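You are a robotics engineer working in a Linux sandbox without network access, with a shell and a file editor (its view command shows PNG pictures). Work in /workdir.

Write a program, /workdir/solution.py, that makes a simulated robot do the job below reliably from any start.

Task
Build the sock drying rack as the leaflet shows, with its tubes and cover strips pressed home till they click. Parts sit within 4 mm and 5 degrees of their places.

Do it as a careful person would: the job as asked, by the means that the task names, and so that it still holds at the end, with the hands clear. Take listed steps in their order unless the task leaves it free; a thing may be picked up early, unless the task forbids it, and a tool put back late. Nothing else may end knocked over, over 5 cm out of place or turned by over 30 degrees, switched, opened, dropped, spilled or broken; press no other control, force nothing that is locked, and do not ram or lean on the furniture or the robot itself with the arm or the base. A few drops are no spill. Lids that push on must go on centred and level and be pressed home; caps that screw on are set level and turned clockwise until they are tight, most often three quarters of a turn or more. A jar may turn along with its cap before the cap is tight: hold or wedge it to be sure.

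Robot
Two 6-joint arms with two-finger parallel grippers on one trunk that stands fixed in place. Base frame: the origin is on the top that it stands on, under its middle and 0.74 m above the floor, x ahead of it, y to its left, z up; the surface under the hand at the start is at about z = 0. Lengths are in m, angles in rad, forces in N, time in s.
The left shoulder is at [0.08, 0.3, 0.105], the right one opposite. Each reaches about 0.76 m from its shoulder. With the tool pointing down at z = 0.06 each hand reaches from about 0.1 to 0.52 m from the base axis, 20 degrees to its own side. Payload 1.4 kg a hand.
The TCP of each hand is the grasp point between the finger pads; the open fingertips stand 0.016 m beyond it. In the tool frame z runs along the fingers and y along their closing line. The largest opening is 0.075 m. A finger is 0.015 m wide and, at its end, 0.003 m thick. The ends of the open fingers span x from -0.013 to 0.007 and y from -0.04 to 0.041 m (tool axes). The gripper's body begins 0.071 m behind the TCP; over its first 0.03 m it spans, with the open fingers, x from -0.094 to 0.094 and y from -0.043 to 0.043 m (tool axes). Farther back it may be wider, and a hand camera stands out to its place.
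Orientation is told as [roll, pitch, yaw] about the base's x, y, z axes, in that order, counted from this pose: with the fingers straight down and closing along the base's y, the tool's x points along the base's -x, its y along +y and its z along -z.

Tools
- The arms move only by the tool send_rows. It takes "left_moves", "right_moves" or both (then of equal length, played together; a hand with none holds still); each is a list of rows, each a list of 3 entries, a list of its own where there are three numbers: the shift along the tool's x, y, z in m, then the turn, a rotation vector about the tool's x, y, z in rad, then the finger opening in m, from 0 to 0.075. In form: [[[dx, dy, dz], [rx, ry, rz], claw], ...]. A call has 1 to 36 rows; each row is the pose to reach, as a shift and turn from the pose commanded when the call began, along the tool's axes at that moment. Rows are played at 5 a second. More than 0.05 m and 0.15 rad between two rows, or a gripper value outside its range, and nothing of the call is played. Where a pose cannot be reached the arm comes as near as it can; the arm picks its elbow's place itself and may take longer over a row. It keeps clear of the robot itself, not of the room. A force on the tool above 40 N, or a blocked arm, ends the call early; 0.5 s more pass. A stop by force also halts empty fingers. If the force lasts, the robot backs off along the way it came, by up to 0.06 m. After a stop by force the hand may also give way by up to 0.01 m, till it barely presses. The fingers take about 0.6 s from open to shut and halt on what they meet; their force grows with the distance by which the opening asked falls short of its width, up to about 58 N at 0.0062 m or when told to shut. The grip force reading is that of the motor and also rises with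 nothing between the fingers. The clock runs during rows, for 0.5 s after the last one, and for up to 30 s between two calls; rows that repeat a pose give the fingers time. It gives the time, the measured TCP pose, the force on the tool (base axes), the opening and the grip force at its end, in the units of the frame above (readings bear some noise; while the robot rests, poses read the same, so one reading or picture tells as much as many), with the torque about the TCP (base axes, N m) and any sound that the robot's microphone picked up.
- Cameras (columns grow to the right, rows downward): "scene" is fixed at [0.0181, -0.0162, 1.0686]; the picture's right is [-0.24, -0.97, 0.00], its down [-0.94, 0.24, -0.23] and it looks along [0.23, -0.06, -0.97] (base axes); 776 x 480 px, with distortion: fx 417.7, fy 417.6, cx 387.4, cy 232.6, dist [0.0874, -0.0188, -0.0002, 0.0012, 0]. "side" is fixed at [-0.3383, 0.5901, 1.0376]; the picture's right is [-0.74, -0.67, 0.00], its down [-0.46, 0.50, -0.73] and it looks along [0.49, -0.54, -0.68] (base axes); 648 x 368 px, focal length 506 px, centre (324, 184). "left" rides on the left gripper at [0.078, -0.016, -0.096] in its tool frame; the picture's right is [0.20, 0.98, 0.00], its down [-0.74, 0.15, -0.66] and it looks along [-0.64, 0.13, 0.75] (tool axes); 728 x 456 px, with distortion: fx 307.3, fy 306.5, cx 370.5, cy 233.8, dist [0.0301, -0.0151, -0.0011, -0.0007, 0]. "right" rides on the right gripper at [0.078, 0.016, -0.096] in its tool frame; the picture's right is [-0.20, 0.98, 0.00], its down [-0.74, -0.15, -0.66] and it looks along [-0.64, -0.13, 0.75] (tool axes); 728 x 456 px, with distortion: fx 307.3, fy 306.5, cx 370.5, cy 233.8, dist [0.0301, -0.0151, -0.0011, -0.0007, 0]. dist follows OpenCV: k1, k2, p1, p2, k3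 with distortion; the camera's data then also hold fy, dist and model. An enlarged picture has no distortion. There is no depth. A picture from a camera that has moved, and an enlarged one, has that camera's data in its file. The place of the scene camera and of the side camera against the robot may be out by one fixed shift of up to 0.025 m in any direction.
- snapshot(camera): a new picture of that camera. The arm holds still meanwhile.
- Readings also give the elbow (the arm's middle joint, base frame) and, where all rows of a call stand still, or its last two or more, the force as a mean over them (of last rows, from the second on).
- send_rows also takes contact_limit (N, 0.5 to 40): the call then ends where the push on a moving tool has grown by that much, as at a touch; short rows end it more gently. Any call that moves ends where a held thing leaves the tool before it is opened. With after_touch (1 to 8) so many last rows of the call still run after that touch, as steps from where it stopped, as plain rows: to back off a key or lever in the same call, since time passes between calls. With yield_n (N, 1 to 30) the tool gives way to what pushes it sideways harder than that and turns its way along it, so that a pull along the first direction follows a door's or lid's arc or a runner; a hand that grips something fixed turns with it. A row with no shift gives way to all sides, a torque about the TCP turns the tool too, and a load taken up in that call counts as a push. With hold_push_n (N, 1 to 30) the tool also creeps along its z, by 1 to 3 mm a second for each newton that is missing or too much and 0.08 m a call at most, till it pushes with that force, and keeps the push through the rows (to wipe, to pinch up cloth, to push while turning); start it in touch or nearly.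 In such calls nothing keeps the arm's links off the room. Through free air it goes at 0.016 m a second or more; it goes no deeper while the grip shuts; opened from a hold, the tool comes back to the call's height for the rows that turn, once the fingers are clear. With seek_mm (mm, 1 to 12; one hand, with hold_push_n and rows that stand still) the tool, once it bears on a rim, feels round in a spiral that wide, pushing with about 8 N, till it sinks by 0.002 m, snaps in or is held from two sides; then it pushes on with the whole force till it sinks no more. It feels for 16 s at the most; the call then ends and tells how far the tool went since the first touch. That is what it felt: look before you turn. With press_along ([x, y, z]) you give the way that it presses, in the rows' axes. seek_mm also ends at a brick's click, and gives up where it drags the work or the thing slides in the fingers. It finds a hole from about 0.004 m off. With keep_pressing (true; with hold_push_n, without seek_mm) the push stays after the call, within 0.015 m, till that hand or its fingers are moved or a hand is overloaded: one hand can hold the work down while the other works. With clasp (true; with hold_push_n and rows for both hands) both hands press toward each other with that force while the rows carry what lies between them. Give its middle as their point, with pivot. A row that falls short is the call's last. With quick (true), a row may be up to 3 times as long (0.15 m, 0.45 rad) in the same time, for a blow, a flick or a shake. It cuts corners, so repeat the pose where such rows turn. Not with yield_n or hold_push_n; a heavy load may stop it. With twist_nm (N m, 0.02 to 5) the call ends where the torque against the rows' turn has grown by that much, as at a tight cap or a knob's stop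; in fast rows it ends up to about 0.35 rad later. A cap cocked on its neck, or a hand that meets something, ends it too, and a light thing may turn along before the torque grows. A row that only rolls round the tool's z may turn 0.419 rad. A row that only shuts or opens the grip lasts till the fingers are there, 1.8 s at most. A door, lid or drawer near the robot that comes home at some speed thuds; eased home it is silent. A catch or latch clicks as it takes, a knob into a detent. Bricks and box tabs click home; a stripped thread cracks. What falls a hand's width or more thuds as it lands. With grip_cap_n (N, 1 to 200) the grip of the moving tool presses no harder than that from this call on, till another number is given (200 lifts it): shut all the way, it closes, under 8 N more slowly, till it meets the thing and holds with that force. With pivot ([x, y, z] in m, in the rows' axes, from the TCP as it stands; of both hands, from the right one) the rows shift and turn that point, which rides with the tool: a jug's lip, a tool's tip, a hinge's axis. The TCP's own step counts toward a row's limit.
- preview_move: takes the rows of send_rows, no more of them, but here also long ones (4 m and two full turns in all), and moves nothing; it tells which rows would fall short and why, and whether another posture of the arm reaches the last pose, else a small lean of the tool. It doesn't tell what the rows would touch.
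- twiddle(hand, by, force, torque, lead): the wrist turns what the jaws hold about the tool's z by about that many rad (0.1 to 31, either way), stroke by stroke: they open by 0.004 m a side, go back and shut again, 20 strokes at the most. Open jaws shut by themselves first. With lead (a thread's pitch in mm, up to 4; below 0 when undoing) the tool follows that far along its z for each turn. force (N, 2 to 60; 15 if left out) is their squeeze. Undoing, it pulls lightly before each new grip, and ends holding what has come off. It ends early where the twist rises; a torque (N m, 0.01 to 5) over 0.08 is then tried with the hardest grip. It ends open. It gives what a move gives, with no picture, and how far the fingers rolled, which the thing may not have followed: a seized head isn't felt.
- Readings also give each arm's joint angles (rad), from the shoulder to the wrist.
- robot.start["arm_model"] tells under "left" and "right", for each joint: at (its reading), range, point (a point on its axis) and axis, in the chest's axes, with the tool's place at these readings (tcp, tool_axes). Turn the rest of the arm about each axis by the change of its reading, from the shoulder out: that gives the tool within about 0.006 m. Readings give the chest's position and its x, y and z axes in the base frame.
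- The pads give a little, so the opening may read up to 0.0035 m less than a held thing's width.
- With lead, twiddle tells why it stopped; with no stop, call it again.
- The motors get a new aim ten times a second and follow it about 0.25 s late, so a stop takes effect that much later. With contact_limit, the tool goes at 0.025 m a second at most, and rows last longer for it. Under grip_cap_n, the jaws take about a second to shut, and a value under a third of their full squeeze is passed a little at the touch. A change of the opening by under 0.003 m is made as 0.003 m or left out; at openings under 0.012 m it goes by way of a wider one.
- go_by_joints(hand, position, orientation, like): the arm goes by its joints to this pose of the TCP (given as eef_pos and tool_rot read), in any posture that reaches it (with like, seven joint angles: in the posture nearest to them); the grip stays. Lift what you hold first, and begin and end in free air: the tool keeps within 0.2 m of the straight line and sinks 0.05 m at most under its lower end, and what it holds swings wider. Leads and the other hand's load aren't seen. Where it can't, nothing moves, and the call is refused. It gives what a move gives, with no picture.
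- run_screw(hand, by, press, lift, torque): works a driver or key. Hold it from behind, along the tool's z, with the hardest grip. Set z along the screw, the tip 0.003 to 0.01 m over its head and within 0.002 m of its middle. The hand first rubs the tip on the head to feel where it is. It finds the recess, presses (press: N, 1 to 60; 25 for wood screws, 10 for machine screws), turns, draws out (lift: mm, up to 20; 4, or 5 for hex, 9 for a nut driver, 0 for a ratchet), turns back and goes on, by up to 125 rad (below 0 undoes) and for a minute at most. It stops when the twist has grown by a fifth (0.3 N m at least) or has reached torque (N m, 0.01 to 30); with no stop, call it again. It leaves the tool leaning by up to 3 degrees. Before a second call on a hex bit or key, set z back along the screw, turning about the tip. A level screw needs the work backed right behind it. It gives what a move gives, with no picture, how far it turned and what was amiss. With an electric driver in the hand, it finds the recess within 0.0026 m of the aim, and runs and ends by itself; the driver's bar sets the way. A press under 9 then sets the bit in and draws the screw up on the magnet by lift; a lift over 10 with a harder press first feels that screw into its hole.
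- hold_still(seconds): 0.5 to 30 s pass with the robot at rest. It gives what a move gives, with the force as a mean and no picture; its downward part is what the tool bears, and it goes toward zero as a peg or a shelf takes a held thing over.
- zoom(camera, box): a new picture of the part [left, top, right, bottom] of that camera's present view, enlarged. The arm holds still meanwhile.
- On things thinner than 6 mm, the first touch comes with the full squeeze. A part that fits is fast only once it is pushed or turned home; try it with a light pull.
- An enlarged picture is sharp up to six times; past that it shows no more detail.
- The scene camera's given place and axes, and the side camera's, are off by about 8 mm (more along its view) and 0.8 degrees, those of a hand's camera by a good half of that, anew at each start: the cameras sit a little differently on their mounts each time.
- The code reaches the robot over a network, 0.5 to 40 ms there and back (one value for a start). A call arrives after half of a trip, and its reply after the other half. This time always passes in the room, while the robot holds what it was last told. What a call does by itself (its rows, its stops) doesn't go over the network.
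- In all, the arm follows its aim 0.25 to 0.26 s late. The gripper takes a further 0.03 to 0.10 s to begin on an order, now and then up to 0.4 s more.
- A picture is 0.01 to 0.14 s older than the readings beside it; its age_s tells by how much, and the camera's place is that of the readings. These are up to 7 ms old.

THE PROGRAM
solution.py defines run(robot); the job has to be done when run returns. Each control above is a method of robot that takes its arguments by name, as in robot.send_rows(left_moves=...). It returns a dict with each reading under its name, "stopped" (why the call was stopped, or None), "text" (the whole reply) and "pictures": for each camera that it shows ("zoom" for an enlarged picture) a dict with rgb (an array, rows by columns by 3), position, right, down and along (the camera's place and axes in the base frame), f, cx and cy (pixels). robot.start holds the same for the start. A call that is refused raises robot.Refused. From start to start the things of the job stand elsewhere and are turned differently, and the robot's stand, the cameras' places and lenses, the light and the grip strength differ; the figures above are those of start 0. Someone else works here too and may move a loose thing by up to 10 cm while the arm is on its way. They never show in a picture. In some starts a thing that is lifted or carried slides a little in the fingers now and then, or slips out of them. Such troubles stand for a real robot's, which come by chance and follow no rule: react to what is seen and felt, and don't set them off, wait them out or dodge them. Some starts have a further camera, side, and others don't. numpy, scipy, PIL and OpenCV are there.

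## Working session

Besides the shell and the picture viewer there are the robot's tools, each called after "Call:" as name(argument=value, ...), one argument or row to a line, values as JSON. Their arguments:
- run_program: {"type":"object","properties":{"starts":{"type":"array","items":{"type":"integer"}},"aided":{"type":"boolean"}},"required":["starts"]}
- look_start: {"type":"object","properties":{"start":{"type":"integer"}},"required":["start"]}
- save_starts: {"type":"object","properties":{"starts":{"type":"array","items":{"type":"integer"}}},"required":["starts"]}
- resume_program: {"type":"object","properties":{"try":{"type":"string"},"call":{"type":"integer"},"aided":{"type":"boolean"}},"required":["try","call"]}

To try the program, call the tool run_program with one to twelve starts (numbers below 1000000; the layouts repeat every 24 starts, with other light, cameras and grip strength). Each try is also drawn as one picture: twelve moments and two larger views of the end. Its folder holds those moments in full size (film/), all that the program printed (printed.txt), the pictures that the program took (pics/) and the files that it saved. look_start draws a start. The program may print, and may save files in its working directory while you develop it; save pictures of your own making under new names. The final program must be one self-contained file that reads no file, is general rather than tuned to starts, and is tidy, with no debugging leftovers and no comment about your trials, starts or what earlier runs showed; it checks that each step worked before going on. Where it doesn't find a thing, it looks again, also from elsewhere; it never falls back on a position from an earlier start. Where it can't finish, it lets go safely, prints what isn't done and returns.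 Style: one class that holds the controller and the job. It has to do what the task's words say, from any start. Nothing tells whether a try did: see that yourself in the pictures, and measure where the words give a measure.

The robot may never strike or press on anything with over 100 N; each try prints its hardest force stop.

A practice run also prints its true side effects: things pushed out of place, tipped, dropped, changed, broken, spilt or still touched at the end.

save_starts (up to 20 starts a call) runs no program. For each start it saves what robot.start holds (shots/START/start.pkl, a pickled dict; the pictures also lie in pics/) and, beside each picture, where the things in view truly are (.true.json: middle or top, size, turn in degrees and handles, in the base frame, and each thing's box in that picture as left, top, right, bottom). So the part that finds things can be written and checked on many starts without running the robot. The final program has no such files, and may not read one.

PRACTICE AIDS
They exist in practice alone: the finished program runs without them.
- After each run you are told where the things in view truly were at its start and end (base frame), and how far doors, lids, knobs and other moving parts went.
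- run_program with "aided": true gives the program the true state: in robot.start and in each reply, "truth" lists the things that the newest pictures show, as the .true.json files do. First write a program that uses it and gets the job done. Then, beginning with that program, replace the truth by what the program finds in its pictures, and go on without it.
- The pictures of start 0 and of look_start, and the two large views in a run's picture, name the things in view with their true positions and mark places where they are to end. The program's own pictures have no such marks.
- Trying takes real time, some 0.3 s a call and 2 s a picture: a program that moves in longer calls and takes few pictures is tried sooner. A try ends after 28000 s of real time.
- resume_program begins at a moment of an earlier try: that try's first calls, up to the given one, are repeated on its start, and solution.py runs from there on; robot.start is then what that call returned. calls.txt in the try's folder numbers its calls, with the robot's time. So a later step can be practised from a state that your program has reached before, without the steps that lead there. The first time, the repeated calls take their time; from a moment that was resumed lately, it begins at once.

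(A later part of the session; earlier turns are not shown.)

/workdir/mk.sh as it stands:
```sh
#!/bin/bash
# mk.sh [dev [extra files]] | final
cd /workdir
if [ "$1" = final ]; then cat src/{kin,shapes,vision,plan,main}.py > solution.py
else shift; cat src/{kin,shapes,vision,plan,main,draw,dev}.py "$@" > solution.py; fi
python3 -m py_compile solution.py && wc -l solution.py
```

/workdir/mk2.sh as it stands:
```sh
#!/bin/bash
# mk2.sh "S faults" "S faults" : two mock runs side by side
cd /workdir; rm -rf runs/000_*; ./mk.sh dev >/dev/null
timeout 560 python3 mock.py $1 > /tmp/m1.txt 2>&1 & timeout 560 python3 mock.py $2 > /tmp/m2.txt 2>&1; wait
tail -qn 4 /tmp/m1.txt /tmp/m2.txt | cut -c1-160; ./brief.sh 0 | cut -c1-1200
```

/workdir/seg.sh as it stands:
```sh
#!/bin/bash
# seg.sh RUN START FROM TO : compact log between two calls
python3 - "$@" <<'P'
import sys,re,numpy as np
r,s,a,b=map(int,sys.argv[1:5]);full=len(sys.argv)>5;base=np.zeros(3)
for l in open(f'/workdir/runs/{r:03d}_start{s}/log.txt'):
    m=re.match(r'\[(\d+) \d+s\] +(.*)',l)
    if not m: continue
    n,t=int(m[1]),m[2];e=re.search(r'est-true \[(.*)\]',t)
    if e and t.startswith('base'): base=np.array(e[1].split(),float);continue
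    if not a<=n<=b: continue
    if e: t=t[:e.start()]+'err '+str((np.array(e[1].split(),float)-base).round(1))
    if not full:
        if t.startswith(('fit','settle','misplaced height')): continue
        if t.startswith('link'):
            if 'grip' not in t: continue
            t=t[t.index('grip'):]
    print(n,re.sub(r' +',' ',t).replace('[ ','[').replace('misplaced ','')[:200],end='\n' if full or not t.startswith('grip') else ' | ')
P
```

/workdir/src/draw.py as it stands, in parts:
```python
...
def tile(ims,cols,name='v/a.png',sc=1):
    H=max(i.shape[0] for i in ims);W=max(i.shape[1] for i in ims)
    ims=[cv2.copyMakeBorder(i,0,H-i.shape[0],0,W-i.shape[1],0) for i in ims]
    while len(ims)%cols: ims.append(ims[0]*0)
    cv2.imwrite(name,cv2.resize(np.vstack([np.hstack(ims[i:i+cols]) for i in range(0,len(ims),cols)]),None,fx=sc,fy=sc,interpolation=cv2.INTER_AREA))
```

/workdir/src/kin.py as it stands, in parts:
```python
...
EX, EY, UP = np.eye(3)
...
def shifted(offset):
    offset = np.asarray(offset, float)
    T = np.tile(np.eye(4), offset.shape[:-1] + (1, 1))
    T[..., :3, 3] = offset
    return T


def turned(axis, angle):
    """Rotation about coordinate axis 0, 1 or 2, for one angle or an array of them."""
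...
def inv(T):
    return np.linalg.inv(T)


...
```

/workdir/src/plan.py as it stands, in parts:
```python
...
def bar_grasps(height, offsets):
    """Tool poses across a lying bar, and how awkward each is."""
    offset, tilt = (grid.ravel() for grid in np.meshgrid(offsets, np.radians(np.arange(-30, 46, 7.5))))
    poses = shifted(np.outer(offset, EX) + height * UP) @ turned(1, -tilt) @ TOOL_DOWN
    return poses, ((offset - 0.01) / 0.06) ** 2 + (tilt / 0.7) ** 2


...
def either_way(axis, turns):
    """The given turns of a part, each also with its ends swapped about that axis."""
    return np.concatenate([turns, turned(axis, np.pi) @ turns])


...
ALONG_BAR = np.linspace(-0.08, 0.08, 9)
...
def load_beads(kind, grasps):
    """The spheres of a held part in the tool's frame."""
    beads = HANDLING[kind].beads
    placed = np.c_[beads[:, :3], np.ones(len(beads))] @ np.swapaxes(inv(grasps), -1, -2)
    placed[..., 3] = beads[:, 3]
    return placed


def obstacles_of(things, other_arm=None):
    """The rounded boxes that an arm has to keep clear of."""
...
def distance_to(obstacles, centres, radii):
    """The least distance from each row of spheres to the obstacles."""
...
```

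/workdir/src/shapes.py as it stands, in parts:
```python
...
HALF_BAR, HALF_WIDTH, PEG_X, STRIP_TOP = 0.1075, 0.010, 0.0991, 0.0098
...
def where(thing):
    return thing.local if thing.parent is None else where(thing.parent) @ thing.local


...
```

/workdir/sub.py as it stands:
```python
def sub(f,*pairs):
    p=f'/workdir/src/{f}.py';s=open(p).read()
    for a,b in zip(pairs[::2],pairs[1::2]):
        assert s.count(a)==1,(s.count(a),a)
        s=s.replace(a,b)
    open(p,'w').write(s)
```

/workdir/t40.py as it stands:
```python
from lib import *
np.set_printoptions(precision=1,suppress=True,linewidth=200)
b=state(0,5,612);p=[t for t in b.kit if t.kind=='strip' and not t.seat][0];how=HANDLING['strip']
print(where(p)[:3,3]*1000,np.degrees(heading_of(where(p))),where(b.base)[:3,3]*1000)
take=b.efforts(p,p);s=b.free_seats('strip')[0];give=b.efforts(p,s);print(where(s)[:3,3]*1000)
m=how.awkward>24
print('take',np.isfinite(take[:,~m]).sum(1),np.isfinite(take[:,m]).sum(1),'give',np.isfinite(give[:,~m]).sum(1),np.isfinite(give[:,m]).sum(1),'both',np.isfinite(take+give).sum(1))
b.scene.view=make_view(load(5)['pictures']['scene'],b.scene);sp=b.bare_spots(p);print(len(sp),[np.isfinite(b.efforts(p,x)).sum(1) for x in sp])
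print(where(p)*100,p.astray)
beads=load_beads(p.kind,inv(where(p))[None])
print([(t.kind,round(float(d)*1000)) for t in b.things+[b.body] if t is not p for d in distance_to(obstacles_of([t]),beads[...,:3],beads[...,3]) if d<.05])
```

```bash
cd /workdir && ./seg.sh 0 5 532 562 | grep -v "rod true" | cut -c1-160; grep "locate strip" runs/000_start5/log.txt | cut -c1-150; cat >> t40.py <<'E'
print(where(p)*100,p.astray)
beads=load_beads(p.kind,inv(where(p))[None])
print([(t.kind,round(float(d)*1000)) for t in b.things+[b.body] if t is not p for d in distance_to(obstacles_of([t]),beads[...,:3],beads[...,3]) if d<.05])
E
python3 t40.py | tail -5
```

```text
532 ==== PICK right strip [132.5 -495.9 5. ] grasp [0. 0. 17.5] -30.0
532 turn [0. 0. 0.] q [-126. 51. 184. 131. -4. 7.] guard [66.9]
536 strip true [133. -495. 5.] tilt 0 err [0.2 -0.2 0. ]
536 pick strip [0.2 0.1 0. 0.4 0.1 0. ]
540 glide [-0.2 1.3 -2.3 4.4 4.4 -1.8] F 0 gap 0.042 trail [-0. 0.1 2.6] [-0. 0.1 2.6] [-0. 0.1 2.6] [-0. 0.1 2.6]
542 glide [0.3 -0.8 2.4 -5.1 -1.6 0. ] F 0 gap 0.019
542 ==== PLACE strip [0. 0. 39.] [303.3 -83. 189.1]
542 turn [0. 0. 0.] q [109. -5. 173. 129. 51. -188.] guard [167.3]
543 !! TROUBLE RuntimeError: the strip has slipped out of the fingers IN ['assemble', 'advance', 'place', 'travel', 'play']
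544 !! LOSE strip [317.4 -413.3 176.6]
547 base [-0. -0. 0. 0.2 -0. 0. ]
550 ALIGN strip strip [-6. 6. 0. 0. -0. -31.4]
550 strip [0. 0. 0. 0. 0. -0.]
550 try strip 0.0 [261.5 -309.2 194.3]
551 strip [0. 0. 0. 0. -0. 0.]
551 try strip 0.0 [303.3 -83. 194.1]
552 ALIGN strip strip [-33. 9. -0. -0. 0. 94.2]
552 strip [-0.4 0.9 -0. -0.9 -0.1 149.5]
552 strip [0. -0. -0. 0. -0. 0.4]
552 try strip 0 [134.9 -461. 5. ]
553 ALIGN strip strip [-0. -0. 0. 0. 0. -31.4]
553 strip [0.5 -1. 0.1 2.9 2.5 13.8]
553 strip [-0.3 0.5 -0.1 -8.3 0.8 -0.1]
553 try strip 0 [251.4 -473.4 15.7]
554 ALIGN strip strip [3. 9. -0. -0. 0. 94.2]
554 strip [0.2 0.1 2. -1.3 2.6 -2.1]
554 strip [-0.4 -0. -0.7 10.8 -0.3 -0.7]
554 try strip 0 [254. -472.3 22. ]
555 ALIGN strip strip [3. -6. 0. 0. 0. 0.]
555 strip [0.4 -0.5 -0. -18.5 -0. 0.9]
555 strip [-0. 0. 0. 0.3 0. -0. ]
555 try strip 0.49 [164.1 -496.6 5. ]
556 ALIGN strip strip [3. -3. 0. -0. 0. 94.2]
556 strip [0. 0.1 1.3 -9.4 2.9 -0.1]
556 strip [3.2 0.1 -0.1 -0.4 -0. 0.1]
556 try strip 1.0 [158.4 -496.3 10.3]
556 locate strip True strip true [158. -495. 10.] tilt 90 err [0.8 -0.7 0.3]
556 ==== PICK right strip [253.5 -474.6 5. ] grasp [0. 0. 17.5] 30.0
556 turn [0. 0. 180.] q [-58. -11. 238. 60. 46. 101.] guard [118.5]
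560 strip true [254. -474. 5.] tilt 0 err [0. 0. 0.]
560 pick strip [0.1 -0. 0. -0.1 -0. 0. ]
[12 20s] locate strip True strip true [ 254. -474.    5.] tilt 0 est-true [-0.4 -0.6  0. ]
[14 20s] locate strip True strip true [ 133. -495.    5.] tilt 0 est-true [-0.5 -0.8  0. ]
[556 1010s] locate strip True strip true [ 158. -495.   10.] tilt 90 est-true [ 0.4 -1.3  0.3]
[[-45.5  -0.   89.1  15.4]
 [ 89.   -2.2  45.5 -49.9]
 [  1.9 100.    1.    1. ]
 [  0.    0.    0.  100. ]] True
[('body', 10)]
```

```bash
cd /workdir && PYTHONPATH=. python3 - <<'E'
from sub import sub
sub('plan',
'''def tube_grasps(heights''','''def side_grasps(middle, height, offsets):
    """The same across a bar that lies on its side, facing either end."""
    poses, awkward = bar_grasps(height, offsets)
    return shifted(middle * UP) @ turned(0, np.pi / 2) @ either_way(2, poses), np.tile(awkward, 2)


def tube_grasps(heights''',
'''def with_makeshifts(usual, makeshifts, move=np.eye(4)):
    """Adds grasps, moved on the part, that are meant for a part which has fallen."""
    return np.concatenate([usual[0], move @ makeshifts[0]]), np.r_[usual[1], makeshifts[1] + 25]''',
'''def with_makeshifts(usual, makeshifts):
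    """Adds grasps that are meant for a part which has fallen."""
    return np.concatenate([usual[0], makeshifts[0]]), np.r_[usual[1], makeshifts[1] + 25]''',
'''bar_grasps(0.007, (-0.034, 0, 0.034)),
                              shifted(0.028 * UP) @ turned(0, np.pi / 2))''','''side_grasps(0.028, 0.007, (-0.034, 0, 0.034)))''',
'''bar_grasps(0.0175, ALONG_BAR[::2]),
                               shifted(STRIP_TOP / 2 * UP) @ turned(0, -np.pi / 2))''','''side_grasps(STRIP_TOP / 2, 0.0175, ALONG_BAR[::2]))''')
E
./mk2.sh "5 drop:13" "9 drop:5" 2>&1 | tail -6 | cut -c1-600; ./mk.sh dev; rm -rf old/src_027; cp -r src old/src_027
```

```text
mock 5 seated 13 clicks 5
the rail has slipped out of the fingers
real 119 cpu 118 {'send_rows': (409, 6), 'snapshotscene': (21, 1), 'zoomscene': (117, 7), 'snapshotleft': (36, 3), 'snapshotright': (43, 4), 'zoomleft': (28, 3)
mock 9 seated 14 clicks 6
000_start5 49:r-tube*. 89:r-tube*. 129:r-tube*. 171:r-tube*. 212:r-rail. 253:r-rail. 293:r-rod. 333:r-rod. 373:r-rod. 412:r-rod. 452:r-rod. 493:r-rod. 532:r-strip <543 the strip has slipped out of the fingers > <544 LOSE strip [ 316.  -441.6  184.6]> 556:r-strip. P* 610:r-strip <619 LOSE strip [ 156.6 -490.9   20.2]> <619 the fingers missed the strip > 635:r-strip <644 LOSE strip [ 156.  -488.9   17. ]> <644 the fingers missed the strip > 660:r-strip <669 LOSE strip [ 156.6 -489.3   16.6]> <669 the fingers missed the strip > 685:r-strip <694 LOSE strip [ 156.7 -489.2   16.2]> <694 the fingers 
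000_start9 53:r-tube*. 93:r-tube*. 136:r-tube*. 175:r-tube*. 217:r-rail <228 the rail has slipped out of the fingers > <229 LOSE rail [227.6 -46.8 242.8]> 255:r-rail. 296:r-rail. 334:l-rod. 372:l-rod. 410:l-rod. 451:l-rod. 492:l-rod. 531:l-rod. 572:r-strip. P* 624:r-strip. P*
2025 solution.py
```

Call:
run_program(
  starts=[401,403,404,407,412,413,414,415,416,417,418,419],
  aided=true,
)

```text
start 401: the program ran to its end; ended at 1755 s after 922 calls; force stops 0; side effects: none; picture: runs/027_start401/film.png
truly, at the start (base frame, m): rack base middle [0.405, -0.004, 0.017], turned -89.0 degrees; notched rail middle [0.325, -0.43, 0.024], turned -177.0 degrees; notched rail middle [0.394, -0.33, 0.024], turned 9.0 degrees; drying rod middle [0.308, 0.307, 0.023], turned -77.0 degrees; drying rod middle [0.341, 0.315, 0.023], turned -77.0 degrees; drying rod middle [0.374, 0.322, 0.023], turned -77.0 degrees; drying rod middle [0.407, 0.33, 0.023], turned -77.0 degrees; drying rod middle [0.44, 0.337, 0.023], turned -77.0 degrees; drying rod middle [0.473, 0.345, 0.023], turned -77.0 degrees; upright tube middle [0.488, -0.258, 0.085], turned -92.0 degrees; upright tube middle [0.485, -0.318, 0.085], turned -92.0 degrees; upright tube middle [0.483, -0.378, 0.085], turned -92.0 degrees; upright tube middle [0.48, -0.438, 0.085], turned -92.0 degrees; cover strip middle [0.161, -0.18, 0.005], turned -168.0 degrees; cover strip middle [0.251, -0.289, 0.005], turned 7.0 degrees; rod rest middle [0.391, 0.326, 0.013], turned -77.0 degrees
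truly, at the end (base frame, m): rack base middle [0.405, -0.004, 0.017], turned -89.0 degrees; notched rail middle [0.402, 0.108, 0.174], turned -89.0 degrees; notched rail middle [0.407, -0.115, 0.174], turned 91.0 degrees; drying rod middle [0.32, -0.006, 0.183], turned -89.0 degrees; drying rod middle [0.354, -0.003, 0.183], turned -89.0 degrees; drying rod middle [0.422, -0.005, 0.183], turned 91.0 degrees; drying rod middle [0.49, -0.003, 0.183], turned -89.0 degrees; drying rod middle [0.455, -0.003, 0.183], turned 91.0 degrees; drying rod middle [0.388, -0.007, 0.183], turned -89.0 degrees; upright tube middle [0.483, -0.114, 0.086], turned -4.0 degrees; upright tube middle [0.331, -0.117, 0.086], turned 8.0 degrees; upright tube middle [0.479, 0.109, 0.086], turned 28.0 degrees; upright tube middle [0.327, 0.107, 0.086], turned 1.0 degrees; cover strip middle [0.407, -0.115, 0.194], turned 91.0 degrees; cover strip middle [0.402, 0.108, 0.194], turned 91.0 degrees
the rod does not go in
real 2454 cpu 159 {'send_rows': (495, 1799), 'snapshotscene': (23, 25), 'zoomscene': (158, 174), 'snapshotleft': (52, 54), 'snapshotright': (85, 103), 'zoomleft': (69, 80), 'zoomright': (39, 35), 'hold_still': (1, 2)}

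start 403: the program ran to its end; ended at 1394 s after 716 calls; force stops 0; side effects: none; picture: runs/027_start403/film.png
truly, at the start (base frame, m): rack base middle [0.319, -0.243, 0.017], turned 179.0 degrees; notched rail middle [0.32, -0.477, 0.024], turned 160.0 degrees; notched rail middle [0.4, -0.57, 0.024], turned 0.0 degrees; drying rod middle [0.161, 0.048, 0.023], turned -66.0 degrees; drying rod middle [0.192, 0.062, 0.023], turned -66.0 degrees; drying rod middle [0.223, 0.076, 0.023], turned -66.0 degrees; drying rod middle [0.254, 0.089, 0.023], turned -66.0 degrees; drying rod middle [0.285, 0.103, 0.023], turned -66.0 degrees; drying rod middle [0.316, 0.117, 0.023], turned -66.0 degrees; upright tube middle [0.468, -0.471, 0.085], turned -84.0 degrees; upright tube middle [0.475, -0.53, 0.085], turned -84.0 degrees; upright tube middle [0.481, -0.59, 0.085], turned -84.0 degrees; upright tube middle [0.488, -0.65, 0.085], turned -84.0 degrees; cover strip middle [0.203, -0.485, 0.005], turned -16.0 degrees; cover strip middle [0.109, -0.493, 0.005], turned 169.0 degrees; small hanger middle [0.447, 0.425, 0.005], turned -90.0 degrees
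truly, at the end (base frame, m): rack base middle [0.318, -0.244, 0.017], turned 179.0 degrees; notched rail middle [0.43, -0.247, 0.174], turned -1.0 degrees; notched rail middle [0.206, -0.241, 0.174], turned 179.0 degrees; drying rod middle [0.321, -0.193, 0.183], turned 179.0 degrees; drying rod middle [0.319, -0.228, 0.183], turned 179.0 degrees; drying rod middle [0.318, -0.26, 0.183], turned 179.0 degrees; drying rod middle [0.317, -0.159, 0.183], turned 178.0 degrees; drying rod middle [0.317, -0.295, 0.183], turned 178.0 degrees; drying rod middle [0.318, -0.328, 0.183], turned 179.0 degrees; upright tube middle [0.204, -0.317, 0.086], turned -111.0 degrees; upright tube middle [0.432, -0.171, 0.086], turned -122.0 degrees; upright tube middle [0.208, -0.165, 0.086], turned -52.0 degrees; upright tube middle [0.428, -0.323, 0.086], turned -35.0 degrees; cover strip middle [0.43, -0.247, 0.194], turned 179.0 degrees; cover strip middle [0.206, -0.241, 0.194], turned -1.0 degrees
stopped in row 7 (right hand): the held thing left the tool; the commanded pose is now the measured one
real 2073 cpu 111 {'send_rows': (408, 1561), 'snapshotscene': (22, 29), 'zoomscene': (129, 157), 'snapshotleft': (5, 7), 'snapshotright': (86, 110), 'zoomleft': (64, 76), 'go_by_joints': (1, 1), 'hold_still': (1, 1)}

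start 404: the program ran to its end; ended at 2221 s after 1224 calls; force stops 0; side effects: socks strip0 on the floor; picture: runs/027_start404/film.png
truly, at the start (base frame, m): rack base middle [0.202, 0.007, 0.017], turned 98.0 degrees; notched rail middle [0.323, -0.392, 0.024], turned -176.0 degrees; notched rail middle [0.399, -0.282, 0.024], turned -1.0 degrees; drying rod middle [0.279, 0.324, 0.023], turned -63.0 degrees; drying rod middle [0.309, 0.34, 0.023], turned -63.0 degrees; drying rod middle [0.339, 0.355, 0.023], turned -63.0 degrees; drying rod middle [0.37, 0.371, 0.023], turned -63.0 degrees; drying rod middle [0.4, 0.386, 0.023], turned -63.0 degrees; drying rod middle [0.43, 0.401, 0.023], turned -63.0 degrees; upright tube middle [0.475, -0.223, 0.085], turned -88.0 degrees; upright tube middle [0.477, -0.283, 0.085], turned -88.0 degrees; upright tube middle [0.48, -0.343, 0.085], turned -87.0 degrees; upright tube middle [0.482, -0.402, 0.085], turned -88.0 degrees; cover strip middle [0.154, -0.315, 0.005], turned 173.0 degrees; cover strip middle [0.258, -0.283, 0.005], turned -7.0 degrees; tube holder middle [0.479, -0.312, 0.016], turned -88.0 degrees
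truly, at the end (base frame, m): rack base middle [0.202, 0.007, 0.017], turned 98.0 degrees; notched rail middle [0.218, -0.104, 0.174], turned -82.0 degrees; notched rail middle [0.187, 0.118, 0.174], turned -82.0 degrees; drying rod middle [0.119, -0.005, 0.183], turned -82.0 degrees; drying rod middle [0.152, 0.001, 0.183], turned -82.0 degrees; drying rod middle [0.186, 0.006, 0.183], turned -82.0 degrees; drying rod middle [0.22, 0.01, 0.183], turned 98.0 degrees; drying rod middle [0.254, 0.015, 0.183], turned 98.0 degrees; drying rod middle [0.288, 0.017, 0.183], turned 98.0 degrees; upright tube middle [0.142, -0.114, 0.086], turned -37.0 degrees; upright tube middle [0.263, 0.128, 0.086], turned 22.0 degrees; upright tube middle [0.292, -0.094, 0.086], turned 15.0 degrees; upright tube middle [0.112, 0.108, 0.086], turned 131.0 degrees; cover strip middle [0.353, -0.735, -0.735], turned 172.0 degrees; cover strip middle [0.187, 0.118, 0.194], turned -82.0 degrees
stopped in row 6 (right hand): the held thing left the tool; the commanded pose is now the measured one
the strip or its seat is not where it should be
a strip is nowhere to be seen
a strip is nowhere to be seen
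a strip is nowhere to be seen
a strip is nowhere to be seen
a strip is nowhere to be seen
a strip is nowhere to be seen
a strip is nowhere to be seen
Not done: strip
real 2914 cpu 246 {'send_rows': (567, 2021), 'snapshotscene': (47, 45), 'zoomscene': (315, 289), 'snapshotleft': (80, 90), 'snapshotright': (65, 72), 'zoomleft': (65, 58), 'go_by_joints': (2, 3), 'zoomright': (82, 70), 'hold_still': (1, 1)}

start 407: the program ran to its end; ended at 1572 s after 778 calls; force stops 0; side effects: none; picture: runs/027_start407/film.png
truly, at the start (base frame, m): rack base middle [0.319, 0.019, 0.017], turned -102.0 degrees; notched rail middle [0.59, -0.381, 0.024], turned -23.0 degrees; notched rail middle [0.134, 0.036, 0.024], turned -176.0 degrees; drying rod middle [0.195, 0.413, 0.023], turned -111.0 degrees; drying rod middle [0.227, 0.401, 0.023], turned -111.0 degrees; drying rod middle [0.259, 0.389, 0.023], turned -111.0 degrees; drying rod middle [0.291, 0.377, 0.023], turned -111.0 degrees; drying rod middle [0.322, 0.364, 0.023], turned -111.0 degrees; drying rod middle [0.354, 0.352, 0.023], turned -111.0 degrees; upright tube middle [0.443, -0.2, 0.085], turned -93.0 degrees; upright tube middle [0.44, -0.26, 0.085], turned -93.0 degrees; upright tube middle [0.437, -0.32, 0.085], turned -93.0 degrees; upright tube middle [0.434, -0.38, 0.085], turned -93.0 degrees; cover strip middle [0.161, -0.23, 0.005], turned 0.0 degrees; cover strip middle [0.312, -0.257, 0.005], turned 149.0 degrees; tube holder middle [0.438, -0.29, 0.016], turned -93.0 degrees
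truly, at the end (base frame, m): rack base middle [0.319, 0.019, 0.017], turned -102.0 degrees; notched rail middle [0.296, -0.091, 0.174], turned -102.0 degrees; notched rail middle [0.342, 0.129, 0.174], turned -102.0 degrees; drying rod middle [0.302, 0.022, 0.183], turned 78.0 degrees; drying rod middle [0.269, 0.028, 0.183], turned 78.0 degrees; drying rod middle [0.235, 0.038, 0.183], turned 78.0 degrees; drying rod middle [0.369, 0.009, 0.183], turned 78.0 degrees; drying rod middle [0.336, 0.017, 0.183], turned 78.0 degrees; drying rod middle [0.402, 0.002, 0.183], turned 78.0 degrees; upright tube middle [0.267, 0.144, 0.086], turned 30.0 degrees; upright tube middle [0.416, 0.113, 0.086], turned -41.0 degrees; upright tube middle [0.222, -0.075, 0.086], turned 18.0 degrees; upright tube middle [0.37, -0.106, 0.086], turned -7.0 degrees; cover strip middle [0.342, 0.129, 0.194], turned 78.0 degrees; cover strip middle [0.296, -0.091, 0.194], turned 78.0 degrees
real 2292 cpu 144 {'send_rows': (438, 1721), 'snapshotscene': (20, 25), 'zoomscene': (127, 153), 'snapshotleft': (60, 75), 'snapshotright': (50, 62), 'zoomleft': (37, 41), 'zoomright': (46, 50)}

start 412: the program ran to its end; ended at 1478 s after 761 calls; force stops 0; side effects: none; picture: runs/027_start412/film.png
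truly, at the start (base frame, m): rack base middle [0.364, 0.123, 0.017], turned 105.0 degrees; notched rail middle [0.344, -0.215, 0.024], turned 1.0 degrees; notched rail middle [0.398, -0.179, 0.024], turned -3.0 degrees; drying rod middle [0.154, 0.486, 0.023], turned -102.0 degrees; drying rod middle [0.187, 0.48, 0.023], turned -102.0 degrees; drying rod middle [0.221, 0.473, 0.023], turned -102.0 degrees; drying rod middle [0.254, 0.466, 0.023], turned -102.0 degrees; drying rod middle [0.287, 0.459, 0.023], turned -102.0 degrees; drying rod middle [0.321, 0.452, 0.023], turned -102.0 degrees; upright tube middle [0.479, -0.121, 0.085], turned -85.0 degrees; upright tube middle [0.484, -0.181, 0.085], turned -85.0 degrees; upright tube middle [0.489, -0.241, 0.085], turned -85.0 degrees; upright tube middle [0.494, -0.301, 0.085], turned -85.0 degrees; cover strip middle [0.078, -0.041, 0.005], turned -179.0 degrees; cover strip middle [0.239, -0.246, 0.005], turned 168.0 degrees; rod rest middle [0.238, 0.469, 0.013], turned -102.0 degrees
truly, at the end (base frame, m): rack base middle [0.364, 0.122, 0.017], turned 105.0 degrees; notched rail middle [0.335, 0.231, 0.174], turned 105.0 degrees; notched rail middle [0.391, 0.014, 0.174], turned -76.0 degrees; drying rod middle [0.347, 0.116, 0.183], turned 105.0 degrees; drying rod middle [0.445, 0.142, 0.183], turned 105.0 degrees; drying rod middle [0.412, 0.134, 0.183], turned 105.0 degrees; drying rod middle [0.314, 0.11, 0.183], turned 105.0 degrees; drying rod middle [0.38, 0.125, 0.183], turned 105.0 degrees; drying rod middle [0.282, 0.1, 0.183], turned 105.0 degrees; upright tube middle [0.409, 0.25, 0.086], turned 21.0 degrees; upright tube middle [0.262, 0.212, 0.086], turned 44.0 degrees; upright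 tube middle [0.465, 0.033, 0.086], turned -100.0 degrees; upright tube middle [0.318, -0.005, 0.086], turned 3.0 degrees; cover strip middle [0.335, 0.231, 0.194], turned -76.0 degrees; cover strip middle [0.391, 0.014, 0.194], turned 105.0 degrees
real 2188 cpu 119 {'send_rows': (421, 1654), 'snapshotscene': (20, 24), 'zoomscene': (127, 149), 'snapshotleft': (69, 84), 'snapshotright': (41, 54), 'zoomleft': (31, 36), 'zoomright': (52, 56)}

start 413: the program ran to its end; ended at 1379 s after 692 calls; force stops 0; side effects: none; picture: runs/027_start413/film.png
truly, at the start (base frame, m): rack base middle [0.28, -0.192, 0.017], turned -102.0 degrees; notched rail middle [0.446, -0.163, 0.024], turned 0.0 degrees; notched rail middle [0.355, -0.505, 0.024], turned -180.0 degrees; drying rod middle [0.213, 0.182, 0.023], turned -110.0 degrees; drying rod middle [0.245, 0.171, 0.023], turned -110.0 degrees; drying rod middle [0.277, 0.16, 0.023], turned -110.0 degrees; drying rod middle [0.31, 0.148, 0.023], turned -110.0 degrees; drying rod middle [0.342, 0.137, 0.023], turned -110.0 degrees; drying rod middle [0.374, 0.126, 0.023], turned -110.0 degrees; upright tube middle [0.488, -0.384, 0.085], turned -95.0 degrees; upright tube middle [0.483, -0.444, 0.085], turned -95.0 degrees; upright tube middle [0.478, -0.504, 0.085], turned -95.0 degrees; upright tube middle [0.473, -0.563, 0.085], turned -95.0 degrees; cover strip middle [0.133, -0.495, 0.005], turned -167.0 degrees; cover strip middle [0.254, -0.474, 0.005], turned -4.0 degrees; rod rest middle [0.294, 0.154, 0.013], turned -110.0 degrees
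truly, at the end (base frame, m): rack base middle [0.28, -0.192, 0.017], turned -102.0 degrees; notched rail middle [0.302, -0.082, 0.174], turned -102.0 degrees; notched rail middle [0.257, -0.302, 0.174], turned -101.0 degrees; drying rod middle [0.363, -0.208, 0.183], turned -102.0 degrees; drying rod middle [0.296, -0.197, 0.183], turned -102.0 degrees; drying rod middle [0.329, -0.202, 0.183], turned -101.0 degrees; drying rod middle [0.229, -0.181, 0.183], turned -101.0 degrees; drying rod middle [0.264, -0.188, 0.183], turned -101.0 degrees; drying rod middle [0.197, -0.176, 0.183], turned -101.0 degrees; upright tube middle [0.228, -0.067, 0.086], turned -83.0 degrees; upright tube middle [0.183, -0.287, 0.086], turned -105.0 degrees; upright tube middle [0.332, -0.317, 0.086], turned -47.0 degrees; upright tube middle [0.377, -0.098, 0.086], turned -12.0 degrees; cover strip middle [0.302, -0.082, 0.194], turned 78.0 degrees; cover strip middle [0.257, -0.302, 0.194], turned 79.0 degrees
real 2081 cpu 107 {'send_rows': (401, 1572), 'snapshotscene': (19, 27), 'zoomscene': (110, 145), 'snapshotleft': (5, 10), 'snapshotright': (89, 122), 'zoomleft': (68, 84)}

start 414: the program ran to its end; ended at 1398 s after 707 calls; force stops 0; side effects: none; picture: runs/027_start414/film.png
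truly, at the start (base frame, m): rack base middle [0.343, -0.128, 0.017], turned -84.0 degrees; notched rail middle [0.307, -0.474, 0.024], turned 154.0 degrees; notched rail middle [0.401, -0.427, 0.024], turned 2.0 degrees; drying rod middle [0.272, 0.22, 0.023], turned -87.0 degrees; drying rod middle [0.306, 0.222, 0.023], turned -87.0 degrees; drying rod middle [0.34, 0.223, 0.023], turned -87.0 degrees; drying rod middle [0.374, 0.225, 0.023], turned -87.0 degrees; drying rod middle [0.408, 0.227, 0.023], turned -87.0 degrees; drying rod middle [0.442, 0.229, 0.023], turned -87.0 degrees; upright tube middle [0.484, -0.369, 0.085], turned -94.0 degrees; upright tube middle [0.479, -0.429, 0.085], turned -94.0 degrees; upright tube middle [0.474, -0.489, 0.085], turned -94.0 degrees; upright tube middle [0.47, -0.548, 0.085], turned -94.0 degrees; cover strip middle [0.21, -0.42, 0.005], turned 0.0 degrees; cover strip middle [0.141, -0.274, 0.005], turned 176.0 degrees; rod rest middle [0.358, 0.224, 0.013], turned -87.0 degrees
truly, at the end (base frame, m): rack base middle [0.343, -0.128, 0.017], turned -84.0 degrees; notched rail middle [0.33, -0.017, 0.174], turned -84.0 degrees; notched rail middle [0.355, -0.24, 0.174], turned 96.0 degrees; drying rod middle [0.393, -0.123, 0.183], turned -84.0 degrees; drying rod middle [0.325, -0.128, 0.183], turned -83.0 degrees; drying rod middle [0.36, -0.124, 0.183], turned -84.0 degrees; drying rod middle [0.291, -0.133, 0.183], turned -84.0 degrees; drying rod middle [0.259, -0.135, 0.183], turned -84.0 degrees; drying rod middle [0.427, -0.118, 0.183], turned -84.0 degrees; upright tube middle [0.255, -0.026, 0.086], turned 95.0 degrees; upright tube middle [0.431, -0.231, 0.086], turned -60.0 degrees; upright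 tube middle [0.28, -0.248, 0.086], turned -61.0 degrees; upright tube middle [0.406, -0.009, 0.086], turned -7.0 degrees; cover strip middle [0.355, -0.24, 0.194], turned 96.0 degrees; cover strip middle [0.33, -0.017, 0.194], turned -84.0 degrees
real 2085 cpu 125 {'send_rows': (401, 1572), 'snapshotscene': (19, 24), 'zoomscene': (115, 139), 'snapshotleft': (37, 49), 'snapshotright': (62, 74), 'zoomleft': (46, 51), 'zoomright': (27, 29)}

start 415: the program ran to its end; ended at 1364 s after 690 calls; force stops 0; side effects: none; picture: runs/027_start415/film.png
truly, at the start (base frame, m): rack base middle [0.345, -0.034, 0.017], turned -90.0 degrees; notched rail middle [0.452, -0.489, 0.024], turned -88.0 degrees; notched rail middle [0.413, -0.302, 0.024], turned -1.0 degrees; drying rod middle [0.302, 0.312, 0.023], turned -111.0 degrees; drying rod middle [0.334, 0.3, 0.023], turned -111.0 degrees; drying rod middle [0.366, 0.288, 0.023], turned -111.0 degrees; drying rod middle [0.398, 0.276, 0.023], turned -111.0 degrees; drying rod middle [0.429, 0.264, 0.023], turned -111.0 degrees; drying rod middle [0.461, 0.252, 0.023], turned -111.0 degrees; upright tube middle [0.48, -0.243, 0.085], turned -93.0 degrees; upright tube middle [0.479, -0.302, 0.085], turned -91.0 degrees; upright tube middle [0.478, -0.362, 0.085], turned -91.0 degrees; upright tube middle [0.477, -0.422, 0.085], turned -91.0 degrees; cover strip middle [0.12, -0.042, 0.005], turned 179.0 degrees; cover strip middle [0.278, -0.326, 0.005], turned -10.0 degrees; rod rest middle [0.382, 0.282, 0.013], turned -111.0 degrees
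truly, at the end (base frame, m): rack base middle [0.345, -0.035, 0.017], turned -90.0 degrees; notched rail middle [0.346, 0.078, 0.174], turned -90.0 degrees; notched rail middle [0.344, -0.147, 0.174], turned -91.0 degrees; drying rod middle [0.328, -0.035, 0.183], turned 90.0 degrees; drying rod middle [0.43, -0.036, 0.183], turned 90.0 degrees; drying rod middle [0.26, -0.035, 0.183], turned 90.0 degrees; drying rod middle [0.294, -0.035, 0.183], turned 90.0 degrees; drying rod middle [0.362, -0.036, 0.183], turned 90.0 degrees; drying rod middle [0.396, -0.036, 0.183], turned 90.0 degrees; upright tube middle [0.27, 0.078, 0.086], turned -82.0 degrees; upright tube middle [0.422, 0.077, 0.086], turned -10.0 degrees; upright tube middle [0.42, -0.147, 0.086], turned -23.0 degrees; upright tube middle [0.268, -0.146, 0.086], turned -12.0 degrees; cover strip middle [0.346, 0.078, 0.194], turned -90.0 degrees; cover strip middle [0.344, -0.147, 0.194], turned -91.0 degrees
the strip is no longer where it was
real 2036 cpu 112 {'send_rows': (384, 1527), 'snapshotscene': (21, 29), 'zoomscene': (122, 143), 'snapshotleft': (49, 61), 'snapshotright': (46, 61), 'zoomleft': (32, 39), 'zoomright': (36, 41)}

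start 416: the program ran to its end; ended at 1394 s after 694 calls; force stops 0; side effects: none; picture: runs/027_start416/film.png
truly, at the start (base frame, m): rack base middle [0.32, 0.128, 0.017], turned -88.0 degrees; notched rail middle [0.337, -0.199, 0.024], turned -1.0 degrees; notched rail middle [0.383, -0.212, 0.024], turned 1.0 degrees; drying rod middle [0.186, 0.495, 0.023], turned -112.0 degrees; drying rod middle [0.217, 0.482, 0.023], turned -112.0 degrees; drying rod middle [0.249, 0.469, 0.023], turned -112.0 degrees; drying rod middle [0.28, 0.457, 0.023], turned -112.0 degrees; drying rod middle [0.312, 0.444, 0.023], turned -112.0 degrees; drying rod middle [0.343, 0.431, 0.023], turned -112.0 degrees; upright tube middle [0.493, -0.108, 0.085], turned -89.0 degrees; upright tube middle [0.494, -0.168, 0.085], turned -89.0 degrees; upright tube middle [0.494, -0.229, 0.085], turned -98.0 degrees; upright tube middle [0.495, -0.288, 0.085], turned -89.0 degrees; cover strip middle [0.086, -0.034, 0.005], turned -172.0 degrees; cover strip middle [0.282, -0.154, 0.005], turned 1.0 degrees; tube holder middle [0.494, -0.198, 0.016], turned -89.0 degrees
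truly, at the end (base frame, m): rack base middle [0.32, 0.128, 0.017], turned -88.0 degrees; notched rail middle [0.317, 0.24, 0.174], turned 92.0 degrees; notched rail middle [0.323, 0.016, 0.174], turned -88.0 degrees; drying rod middle [0.405, 0.129, 0.183], turned -89.0 degrees; drying rod middle [0.371, 0.13, 0.183], turned 92.0 degrees; drying rod middle [0.303, 0.128, 0.183], turned 91.0 degrees; drying rod middle [0.338, 0.126, 0.183], turned 91.0 degrees; drying rod middle [0.269, 0.125, 0.183], turned 92.0 degrees; drying rod middle [0.236, 0.125, 0.183], turned 91.0 degrees; upright tube middle [0.393, 0.242, 0.086], turned -18.0 degrees; upright tube middle [0.241, 0.238, 0.086], turned 40.0 degrees; upright tube middle [0.248, 0.014, 0.086], turned 9.0 degrees; upright tube middle [0.399, 0.018, 0.086], turned -115.0 degrees; cover strip middle [0.317, 0.24, 0.194], turned -88.0 degrees; cover strip middle [0.323, 0.016, 0.194], turned -89.0 degrees
real 2092 cpu 111 {'send_rows': (397, 1604), 'snapshotscene': (19, 27), 'zoomscene': (112, 139), 'snapshotleft': (64, 78), 'snapshotright': (32, 40), 'zoomleft': (21, 23), 'zoomright': (49, 53)}

start 417: the program ran to its end; ended at 1405 s after 705 calls; force stops 0; side effects: none; picture: runs/027_start417/film.png
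truly, at the start (base frame, m): rack base middle [0.236, 0.003, 0.017], turned 168.0 degrees; notched rail middle [0.336, -0.309, 0.024], turned 9.0 degrees; notched rail middle [0.398, -0.286, 0.024], turned 0.0 degrees; drying rod middle [0.252, 0.317, 0.023], turned -59.0 degrees; drying rod middle [0.281, 0.335, 0.023], turned -59.0 degrees; drying rod middle [0.31, 0.352, 0.023], turned -59.0 degrees; drying rod middle [0.339, 0.37, 0.023], turned -59.0 degrees; drying rod middle [0.368, 0.388, 0.023], turned -59.0 degrees; drying rod middle [0.397, 0.405, 0.023], turned -59.0 degrees; upright tube middle [0.465, -0.234, 0.085], turned -96.0 degrees; upright tube middle [0.475, -0.297, 0.085], turned -85.0 degrees; upright tube middle [0.481, -0.357, 0.085], turned -85.0 degrees; upright tube middle [0.486, -0.417, 0.085], turned -85.0 degrees; cover strip middle [0.155, -0.335, 0.005], turned -177.0 degrees; cover strip middle [0.249, -0.258, 0.005], turned -14.0 degrees; rod rest middle [0.325, 0.362, 0.013], turned -59.0 degrees
truly, at the end (base frame, m): rack base middle [0.236, 0.003, 0.017], turned 168.0 degrees; notched rail middle [0.126, 0.026, 0.174], turned 168.0 degrees; notched rail middle [0.346, -0.021, 0.174], turned -12.0 degrees; drying rod middle [0.218, -0.08, 0.183], turned -12.0 degrees; drying rod middle [0.225, -0.047, 0.183], turned 168.0 degrees; drying rod middle [0.231, -0.014, 0.183], turned -12.0 degrees; drying rod middle [0.238, 0.02, 0.183], turned -12.0 degrees; drying rod middle [0.248, 0.053, 0.183], turned -12.0 degrees; drying rod middle [0.254, 0.086, 0.183], turned -12.0 degrees; upright tube middle [0.362, 0.053, 0.086], turned 73.0 degrees; upright tube middle [0.11, -0.047, 0.086], turned 116.0 degrees; upright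 tube middle [0.143, 0.101, 0.086], turned 132.0 degrees; upright tube middle [0.329, -0.095, 0.086], turned -5.0 degrees; cover strip middle [0.126, 0.026, 0.194], turned -12.0 degrees; cover strip middle [0.346, -0.021, 0.194], turned -12.0 degrees
real 2095 cpu 115 {'send_rows': (405, 1573), 'snapshotscene': (19, 26), 'zoomscene': (115, 152), 'snapshotleft': (39, 52), 'snapshotright': (57, 76), 'zoomleft': (42, 51), 'zoomright': (28, 34)}

start 418: the program ran to its end; ended at 1377 s after 700 calls; force stops 0; side effects: none; picture: runs/027_start418/film.png
truly, at the start (base frame, m): rack base middle [0.243, -0.343, 0.017], turned -91.0 degrees; notched rail middle [0.055, -0.646, 0.024], turned -8.0 degrees; notched rail middle [0.276, -0.751, 0.024], turned -177.0 degrees; drying rod middle [0.221, 0.005, 0.023], turned -95.0 degrees; drying rod middle [0.254, 0.002, 0.023], turned -95.0 degrees; drying rod middle [0.288, -0.001, 0.023], turned -95.0 degrees; drying rod middle [0.322, -0.004, 0.023], turned -95.0 degrees; drying rod middle [0.356, -0.007, 0.023], turned -95.0 degrees; drying rod middle [0.39, -0.01, 0.023], turned -95.0 degrees; upright tube middle [0.408, -0.585, 0.085], turned -67.0 degrees; upright tube middle [0.431, -0.64, 0.085], turned -67.0 degrees; upright tube middle [0.455, -0.695, 0.085], turned -67.0 degrees; upright tube middle [0.478, -0.751, 0.085], turned -67.0 degrees; cover strip middle [0.123, -0.619, 0.005], turned -7.0 degrees; cover strip middle [0.223, -0.615, 0.005], turned 5.0 degrees; small hanger middle [0.397, 0.375, 0.005], turned -90.0 degrees
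truly, at the end (base frame, m): rack base middle [0.243, -0.343, 0.017], turned -91.0 degrees; notched rail middle [0.241, -0.455, 0.174], turned 89.0 degrees; notched rail middle [0.244, -0.232, 0.174], turned -91.0 degrees; drying rod middle [0.328, -0.345, 0.183], turned -91.0 degrees; drying rod middle [0.225, -0.343, 0.183], turned 89.0 degrees; drying rod middle [0.191, -0.343, 0.183], turned 89.0 degrees; drying rod middle [0.259, -0.344, 0.183], turned 89.0 degrees; drying rod middle [0.157, -0.342, 0.183], turned 89.0 degrees; drying rod middle [0.293, -0.344, 0.183], turned 89.0 degrees; upright tube middle [0.168, -0.23, 0.086], turned -19.0 degrees; upright tube middle [0.165, -0.454, 0.086], turned 169.0 degrees; upright tube middle [0.32, -0.232, 0.086], turned -102.0 degrees; upright tube middle [0.317, -0.456, 0.086], turned -110.0 degrees; cover strip middle [0.244, -0.232, 0.194], turned 89.0 degrees; cover strip middle [0.241, -0.455, 0.194], turned 89.0 degrees
real 2043 cpu 105 {'send_rows': (403, 1548), 'snapshotscene': (19, 25), 'zoomscene': (112, 137), 'snapshotleft': (5, 14), 'snapshotright': (91, 114), 'zoomleft': (70, 81)}

start 419: the program ran to its end; ended at 2025 s after 1138 calls; force stops 0; side effects: none; picture: runs/027_start419/film.png
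truly, at the start (base frame, m): rack base middle [0.278, -0.225, 0.017], turned 177.0 degrees; notched rail middle [0.405, -0.771, 0.024], turned 115.0 degrees; notched rail middle [0.303, -0.578, 0.024], turned -4.0 degrees; drying rod middle [0.209, 0.059, 0.023], turned -79.0 degrees; drying rod middle [0.243, 0.065, 0.023], turned -79.0 degrees; drying rod middle [0.276, 0.072, 0.023], turned -79.0 degrees; drying rod middle [0.309, 0.078, 0.023], turned -79.0 degrees; drying rod middle [0.343, 0.085, 0.023], turned -79.0 degrees; drying rod middle [0.376, 0.092, 0.023], turned -79.0 degrees; upright tube middle [0.476, -0.481, 0.085], turned -98.0 degrees; upright tube middle [0.468, -0.54, 0.085], turned -98.0 degrees; upright tube middle [0.46, -0.6, 0.085], turned -98.0 degrees; upright tube middle [0.453, -0.659, 0.085], turned -98.0 degrees; cover strip middle [0.204, -0.575, 0.005], turned 2.0 degrees; cover strip middle [0.099, -0.535, 0.005], turned -146.0 degrees; small hanger middle [0.447, 0.425, 0.005], turned -90.0 degrees
truly, at the end (base frame, m): rack base middle [0.278, -0.225, 0.017], turned 177.0 degrees; notched rail middle [0.389, -0.23, 0.174], turned 177.0 degrees; notched rail middle [0.166, -0.22, 0.174], turned 177.0 degrees; drying rod middle [0.279, -0.243, 0.183], turned 177.0 degrees; drying rod middle [0.281, -0.174, 0.183], turned 177.0 degrees; drying rod middle [0.275, -0.31, 0.183], turned 177.0 degrees; drying rod middle [0.275, -0.276, 0.183], turned 177.0 degrees; drying rod middle [0.282, -0.14, 0.183], turned -3.0 degrees; drying rod middle [0.278, -0.208, 0.183], turned -3.0 degrees; upright tube middle [0.163, -0.295, 0.086], turned -100.0 degrees; upright tube middle [0.17, -0.143, 0.086], turned -110.0 degrees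; upright tube middle [0.394, -0.154, 0.086], turned -3.0 degrees; upright tube middle [0.386, -0.306, 0.086], turned 18.0 degrees; cover strip middle [0.218, -0.573, 0.005], turned 8.0 degrees; cover strip middle [0.368, -0.5, 0.005], turned 154.0 degrees
stopped in row 6 (right hand): the held thing left the tool; the commanded pose is now the measured one
the strip does not go in
the strip does not go in
the strip does not go in
the strip does not go in
the strip does not go in
the strip does not go in
the strip does not go in
Not done: strip, strip
real 2873 cpu 205 {'send_rows': (588, 2093), 'snapshotscene': (26, 34), 'zoomscene': (198, 199), 'snapshotleft': (17, 26), 'snapshotright': (154, 152), 'zoomleft': (136, 116), 'zoomright': (10, 12), 'go_by_joints': (1, 0), 'hold_still': (8, 9)}
```

```bash
cd /workdir; ./brief.sh 27 | sed -E 's/[0-9]+:[lr]-(tube\*|rail|rod)\. //g' | cut -c1-700; grep -h -B6 "TEXT.*held thing left" runs/02[4-7]_*/log.txt | grep -E "PICK|trail|turn|TEXT|\] glide" | cut -c1-210 | tail -30
```

```text
027_start401 395:r-rod M M M <474 the rod does not go in >. 799:l-strip. P* 863:r-strip. P*
027_start403 229:r-rail <237 stopped in row 7 (right hand): the held thing left the tool; the comma> <238 LOSE rail [ 332.7 -481.1   74.3]> 596:r-strip. P* 654:r-strip. P*
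027_start404 670:r-strip <682 stopped in row 6 (right hand): the held thing left the tool; the comma> <683 LOSE strip [ 234.8 -276.8   48.3]> 697:r-strip. P* 768:r-strip <798 heard: thud, thud> <802 the strip or its seat is not where it should be > <808 LOSE strip [ 314.  -572.2    5. ]> <863 a strip is nowhere to be seen > <925 a strip is nowhere to be seen > <985 a strip is nowhere to be seen > <1043 a strip is nowhere to be seen > <1105 a strip is nowhere to be seen > <1165 a strip is nowhere to be seen > <1223 a strip is nowhere to be seen >
027_start407 633:r-strip. P* 704:l-strip. P*
027_start412 628:r-strip. P* 693:l-strip. P*
027_start413 563:r-strip. P* 630:r-strip. P*
027_start414 586:r-strip. P* 645:r-strip. P*
027_start415 554:l-strip. P* 615:r-strip <619 the strip is no longer where it was > <623 LOSE strip [ 286.8 -401.9    5. ]> 633:r-strip. P*
027_start416 573:r-strip. P* 636:l-strip. P*
027_start417 582:r-strip. P* 645:r-strip. P*
027_start418 575:r-strip. P* 639:r-strip. P*
027_start419 602:r-strip <613 stopped in row 6 (right hand): the held thing left the tool; the comma> <614 LOSE strip [ 111.  -535.    46.7]> 625:r-strip M M M <732 the strip does not go in > M M M <841 the strip does not go in > M M M <896 the strip does not go in > M M M <955 the strip does not go in > M M M <1009 the strip does not go in > M M M <1067 the strip does not go in > M M M <1123 the strip does not go in >
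[232 474s] glide [-1.2  1.2 -2.4  2.1  6.1  1.5] F [-1.7, 1.9, 0.9] gap 0.0418
[234 478s] TEXT send_rows ['stopped in row 7 (right hand): the held thing left the tool; the commanded pose is now the measured one']
[840 1628s] glide [-3.3 -1.9  0.3 -6.  16.7 -1.2] F [-3.2, -0.2, 9.3] gap 0.0416 trail [ 2.6  3.  -1.5] [ 2.6  3.4 -0.7] [ 2.6  3.2 -0.7] [ 2.1  3.  -0.8]
[842 1630s] glide [ 0.5  0.2 -0.4  5.8 -6.9 -3.5] F [0.7, 2.2, -3.3] gap 0.019
[842 1630s] turn [8. 0. 0.] q [ 61.  10. 140. 139.  -3.  55.] guard [135.6]
[843 1634s] TEXT send_rows ['heard: thud', 'stopped in row 14 (right hand): the held thing left the tool; the commanded pose is now the measured one']
[586 1164s] glide [-2.7  2.8 -0.9 11.8 14.9  8.7] F [-1.1, 6.6, 10.5] gap 0.0416 trail [ 3.4 -2.8 -1.5] [ 3.5 -2.5 -1.3] [ 3.1 -2.5 -1.2] [ 3.  -2.5 -1.1]
[588 1167s] TEXT send_rows ['stopped in row 5 (right hand): the held thing left the tool; the commanded pose is now the measured one']
[607 1189s] glide [-1.  -0.3 -0.   5.8 -1.   2.3] F [-0.3, -0.7, 4.2] gap 0.0425 trail [-0.2 -1.   0.1]
[609 1192s] glide [ 0.2 -0.6 -2.8 -1.7 -1.9 -1. ] F [-0.6, -1.4, -3.0] gap 0.0191
[609 1192s] turn [0. 0. 0.] q [ 75. -37. 182. 133. -38. -82.] guard [98.4]
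[610 1193s] TEXT send_rows ['stopped in row 5 (right hand): the held thing left the tool; the commanded pose is now the measured one']
[234 492s] glide [-0.2  0.5  1.1  1.1 -2.1  2.1] F [0.4, 0.5, 1.9] gap 0.0418 trail [-0.5 -0.3 -1.1]
[236 496s] TEXT send_rows ['stopped in row 7 (right hand): the held thing left the tool; the commanded pose is now the measured one']
[679 1291s] glide [-4.1 -0.8  0.4 -7.3 18.3  3.4] F [-6.3, 5.3, 7.3] gap 0.0411 trail [2.3 4.8 0.6] [2.1 4.7 0.6] [1.5 4.2 0.4] [1.3 4.  0.3]
[681 1294s] TEXT send_rows ['stopped in row 6 (right hand): the held thing left the tool; the commanded pose is now the measured one']
[610 1188s] glide [-1.5  5.  -0.3 21.2  5.2 -3. ] F [-1.4, 5.9, 15.7] gap 0.0416 trail [ 4.   2.1 -2.8] [ 4.2  1.4 -3. ] [ 4.   1.9 -2.8] [ 4.1  1.6 -2.8]
[612 1192s] TEXT send_rows ['stopped in row 6 (right hand): the held thing left the tool; the commanded pose is now the measured one']
```

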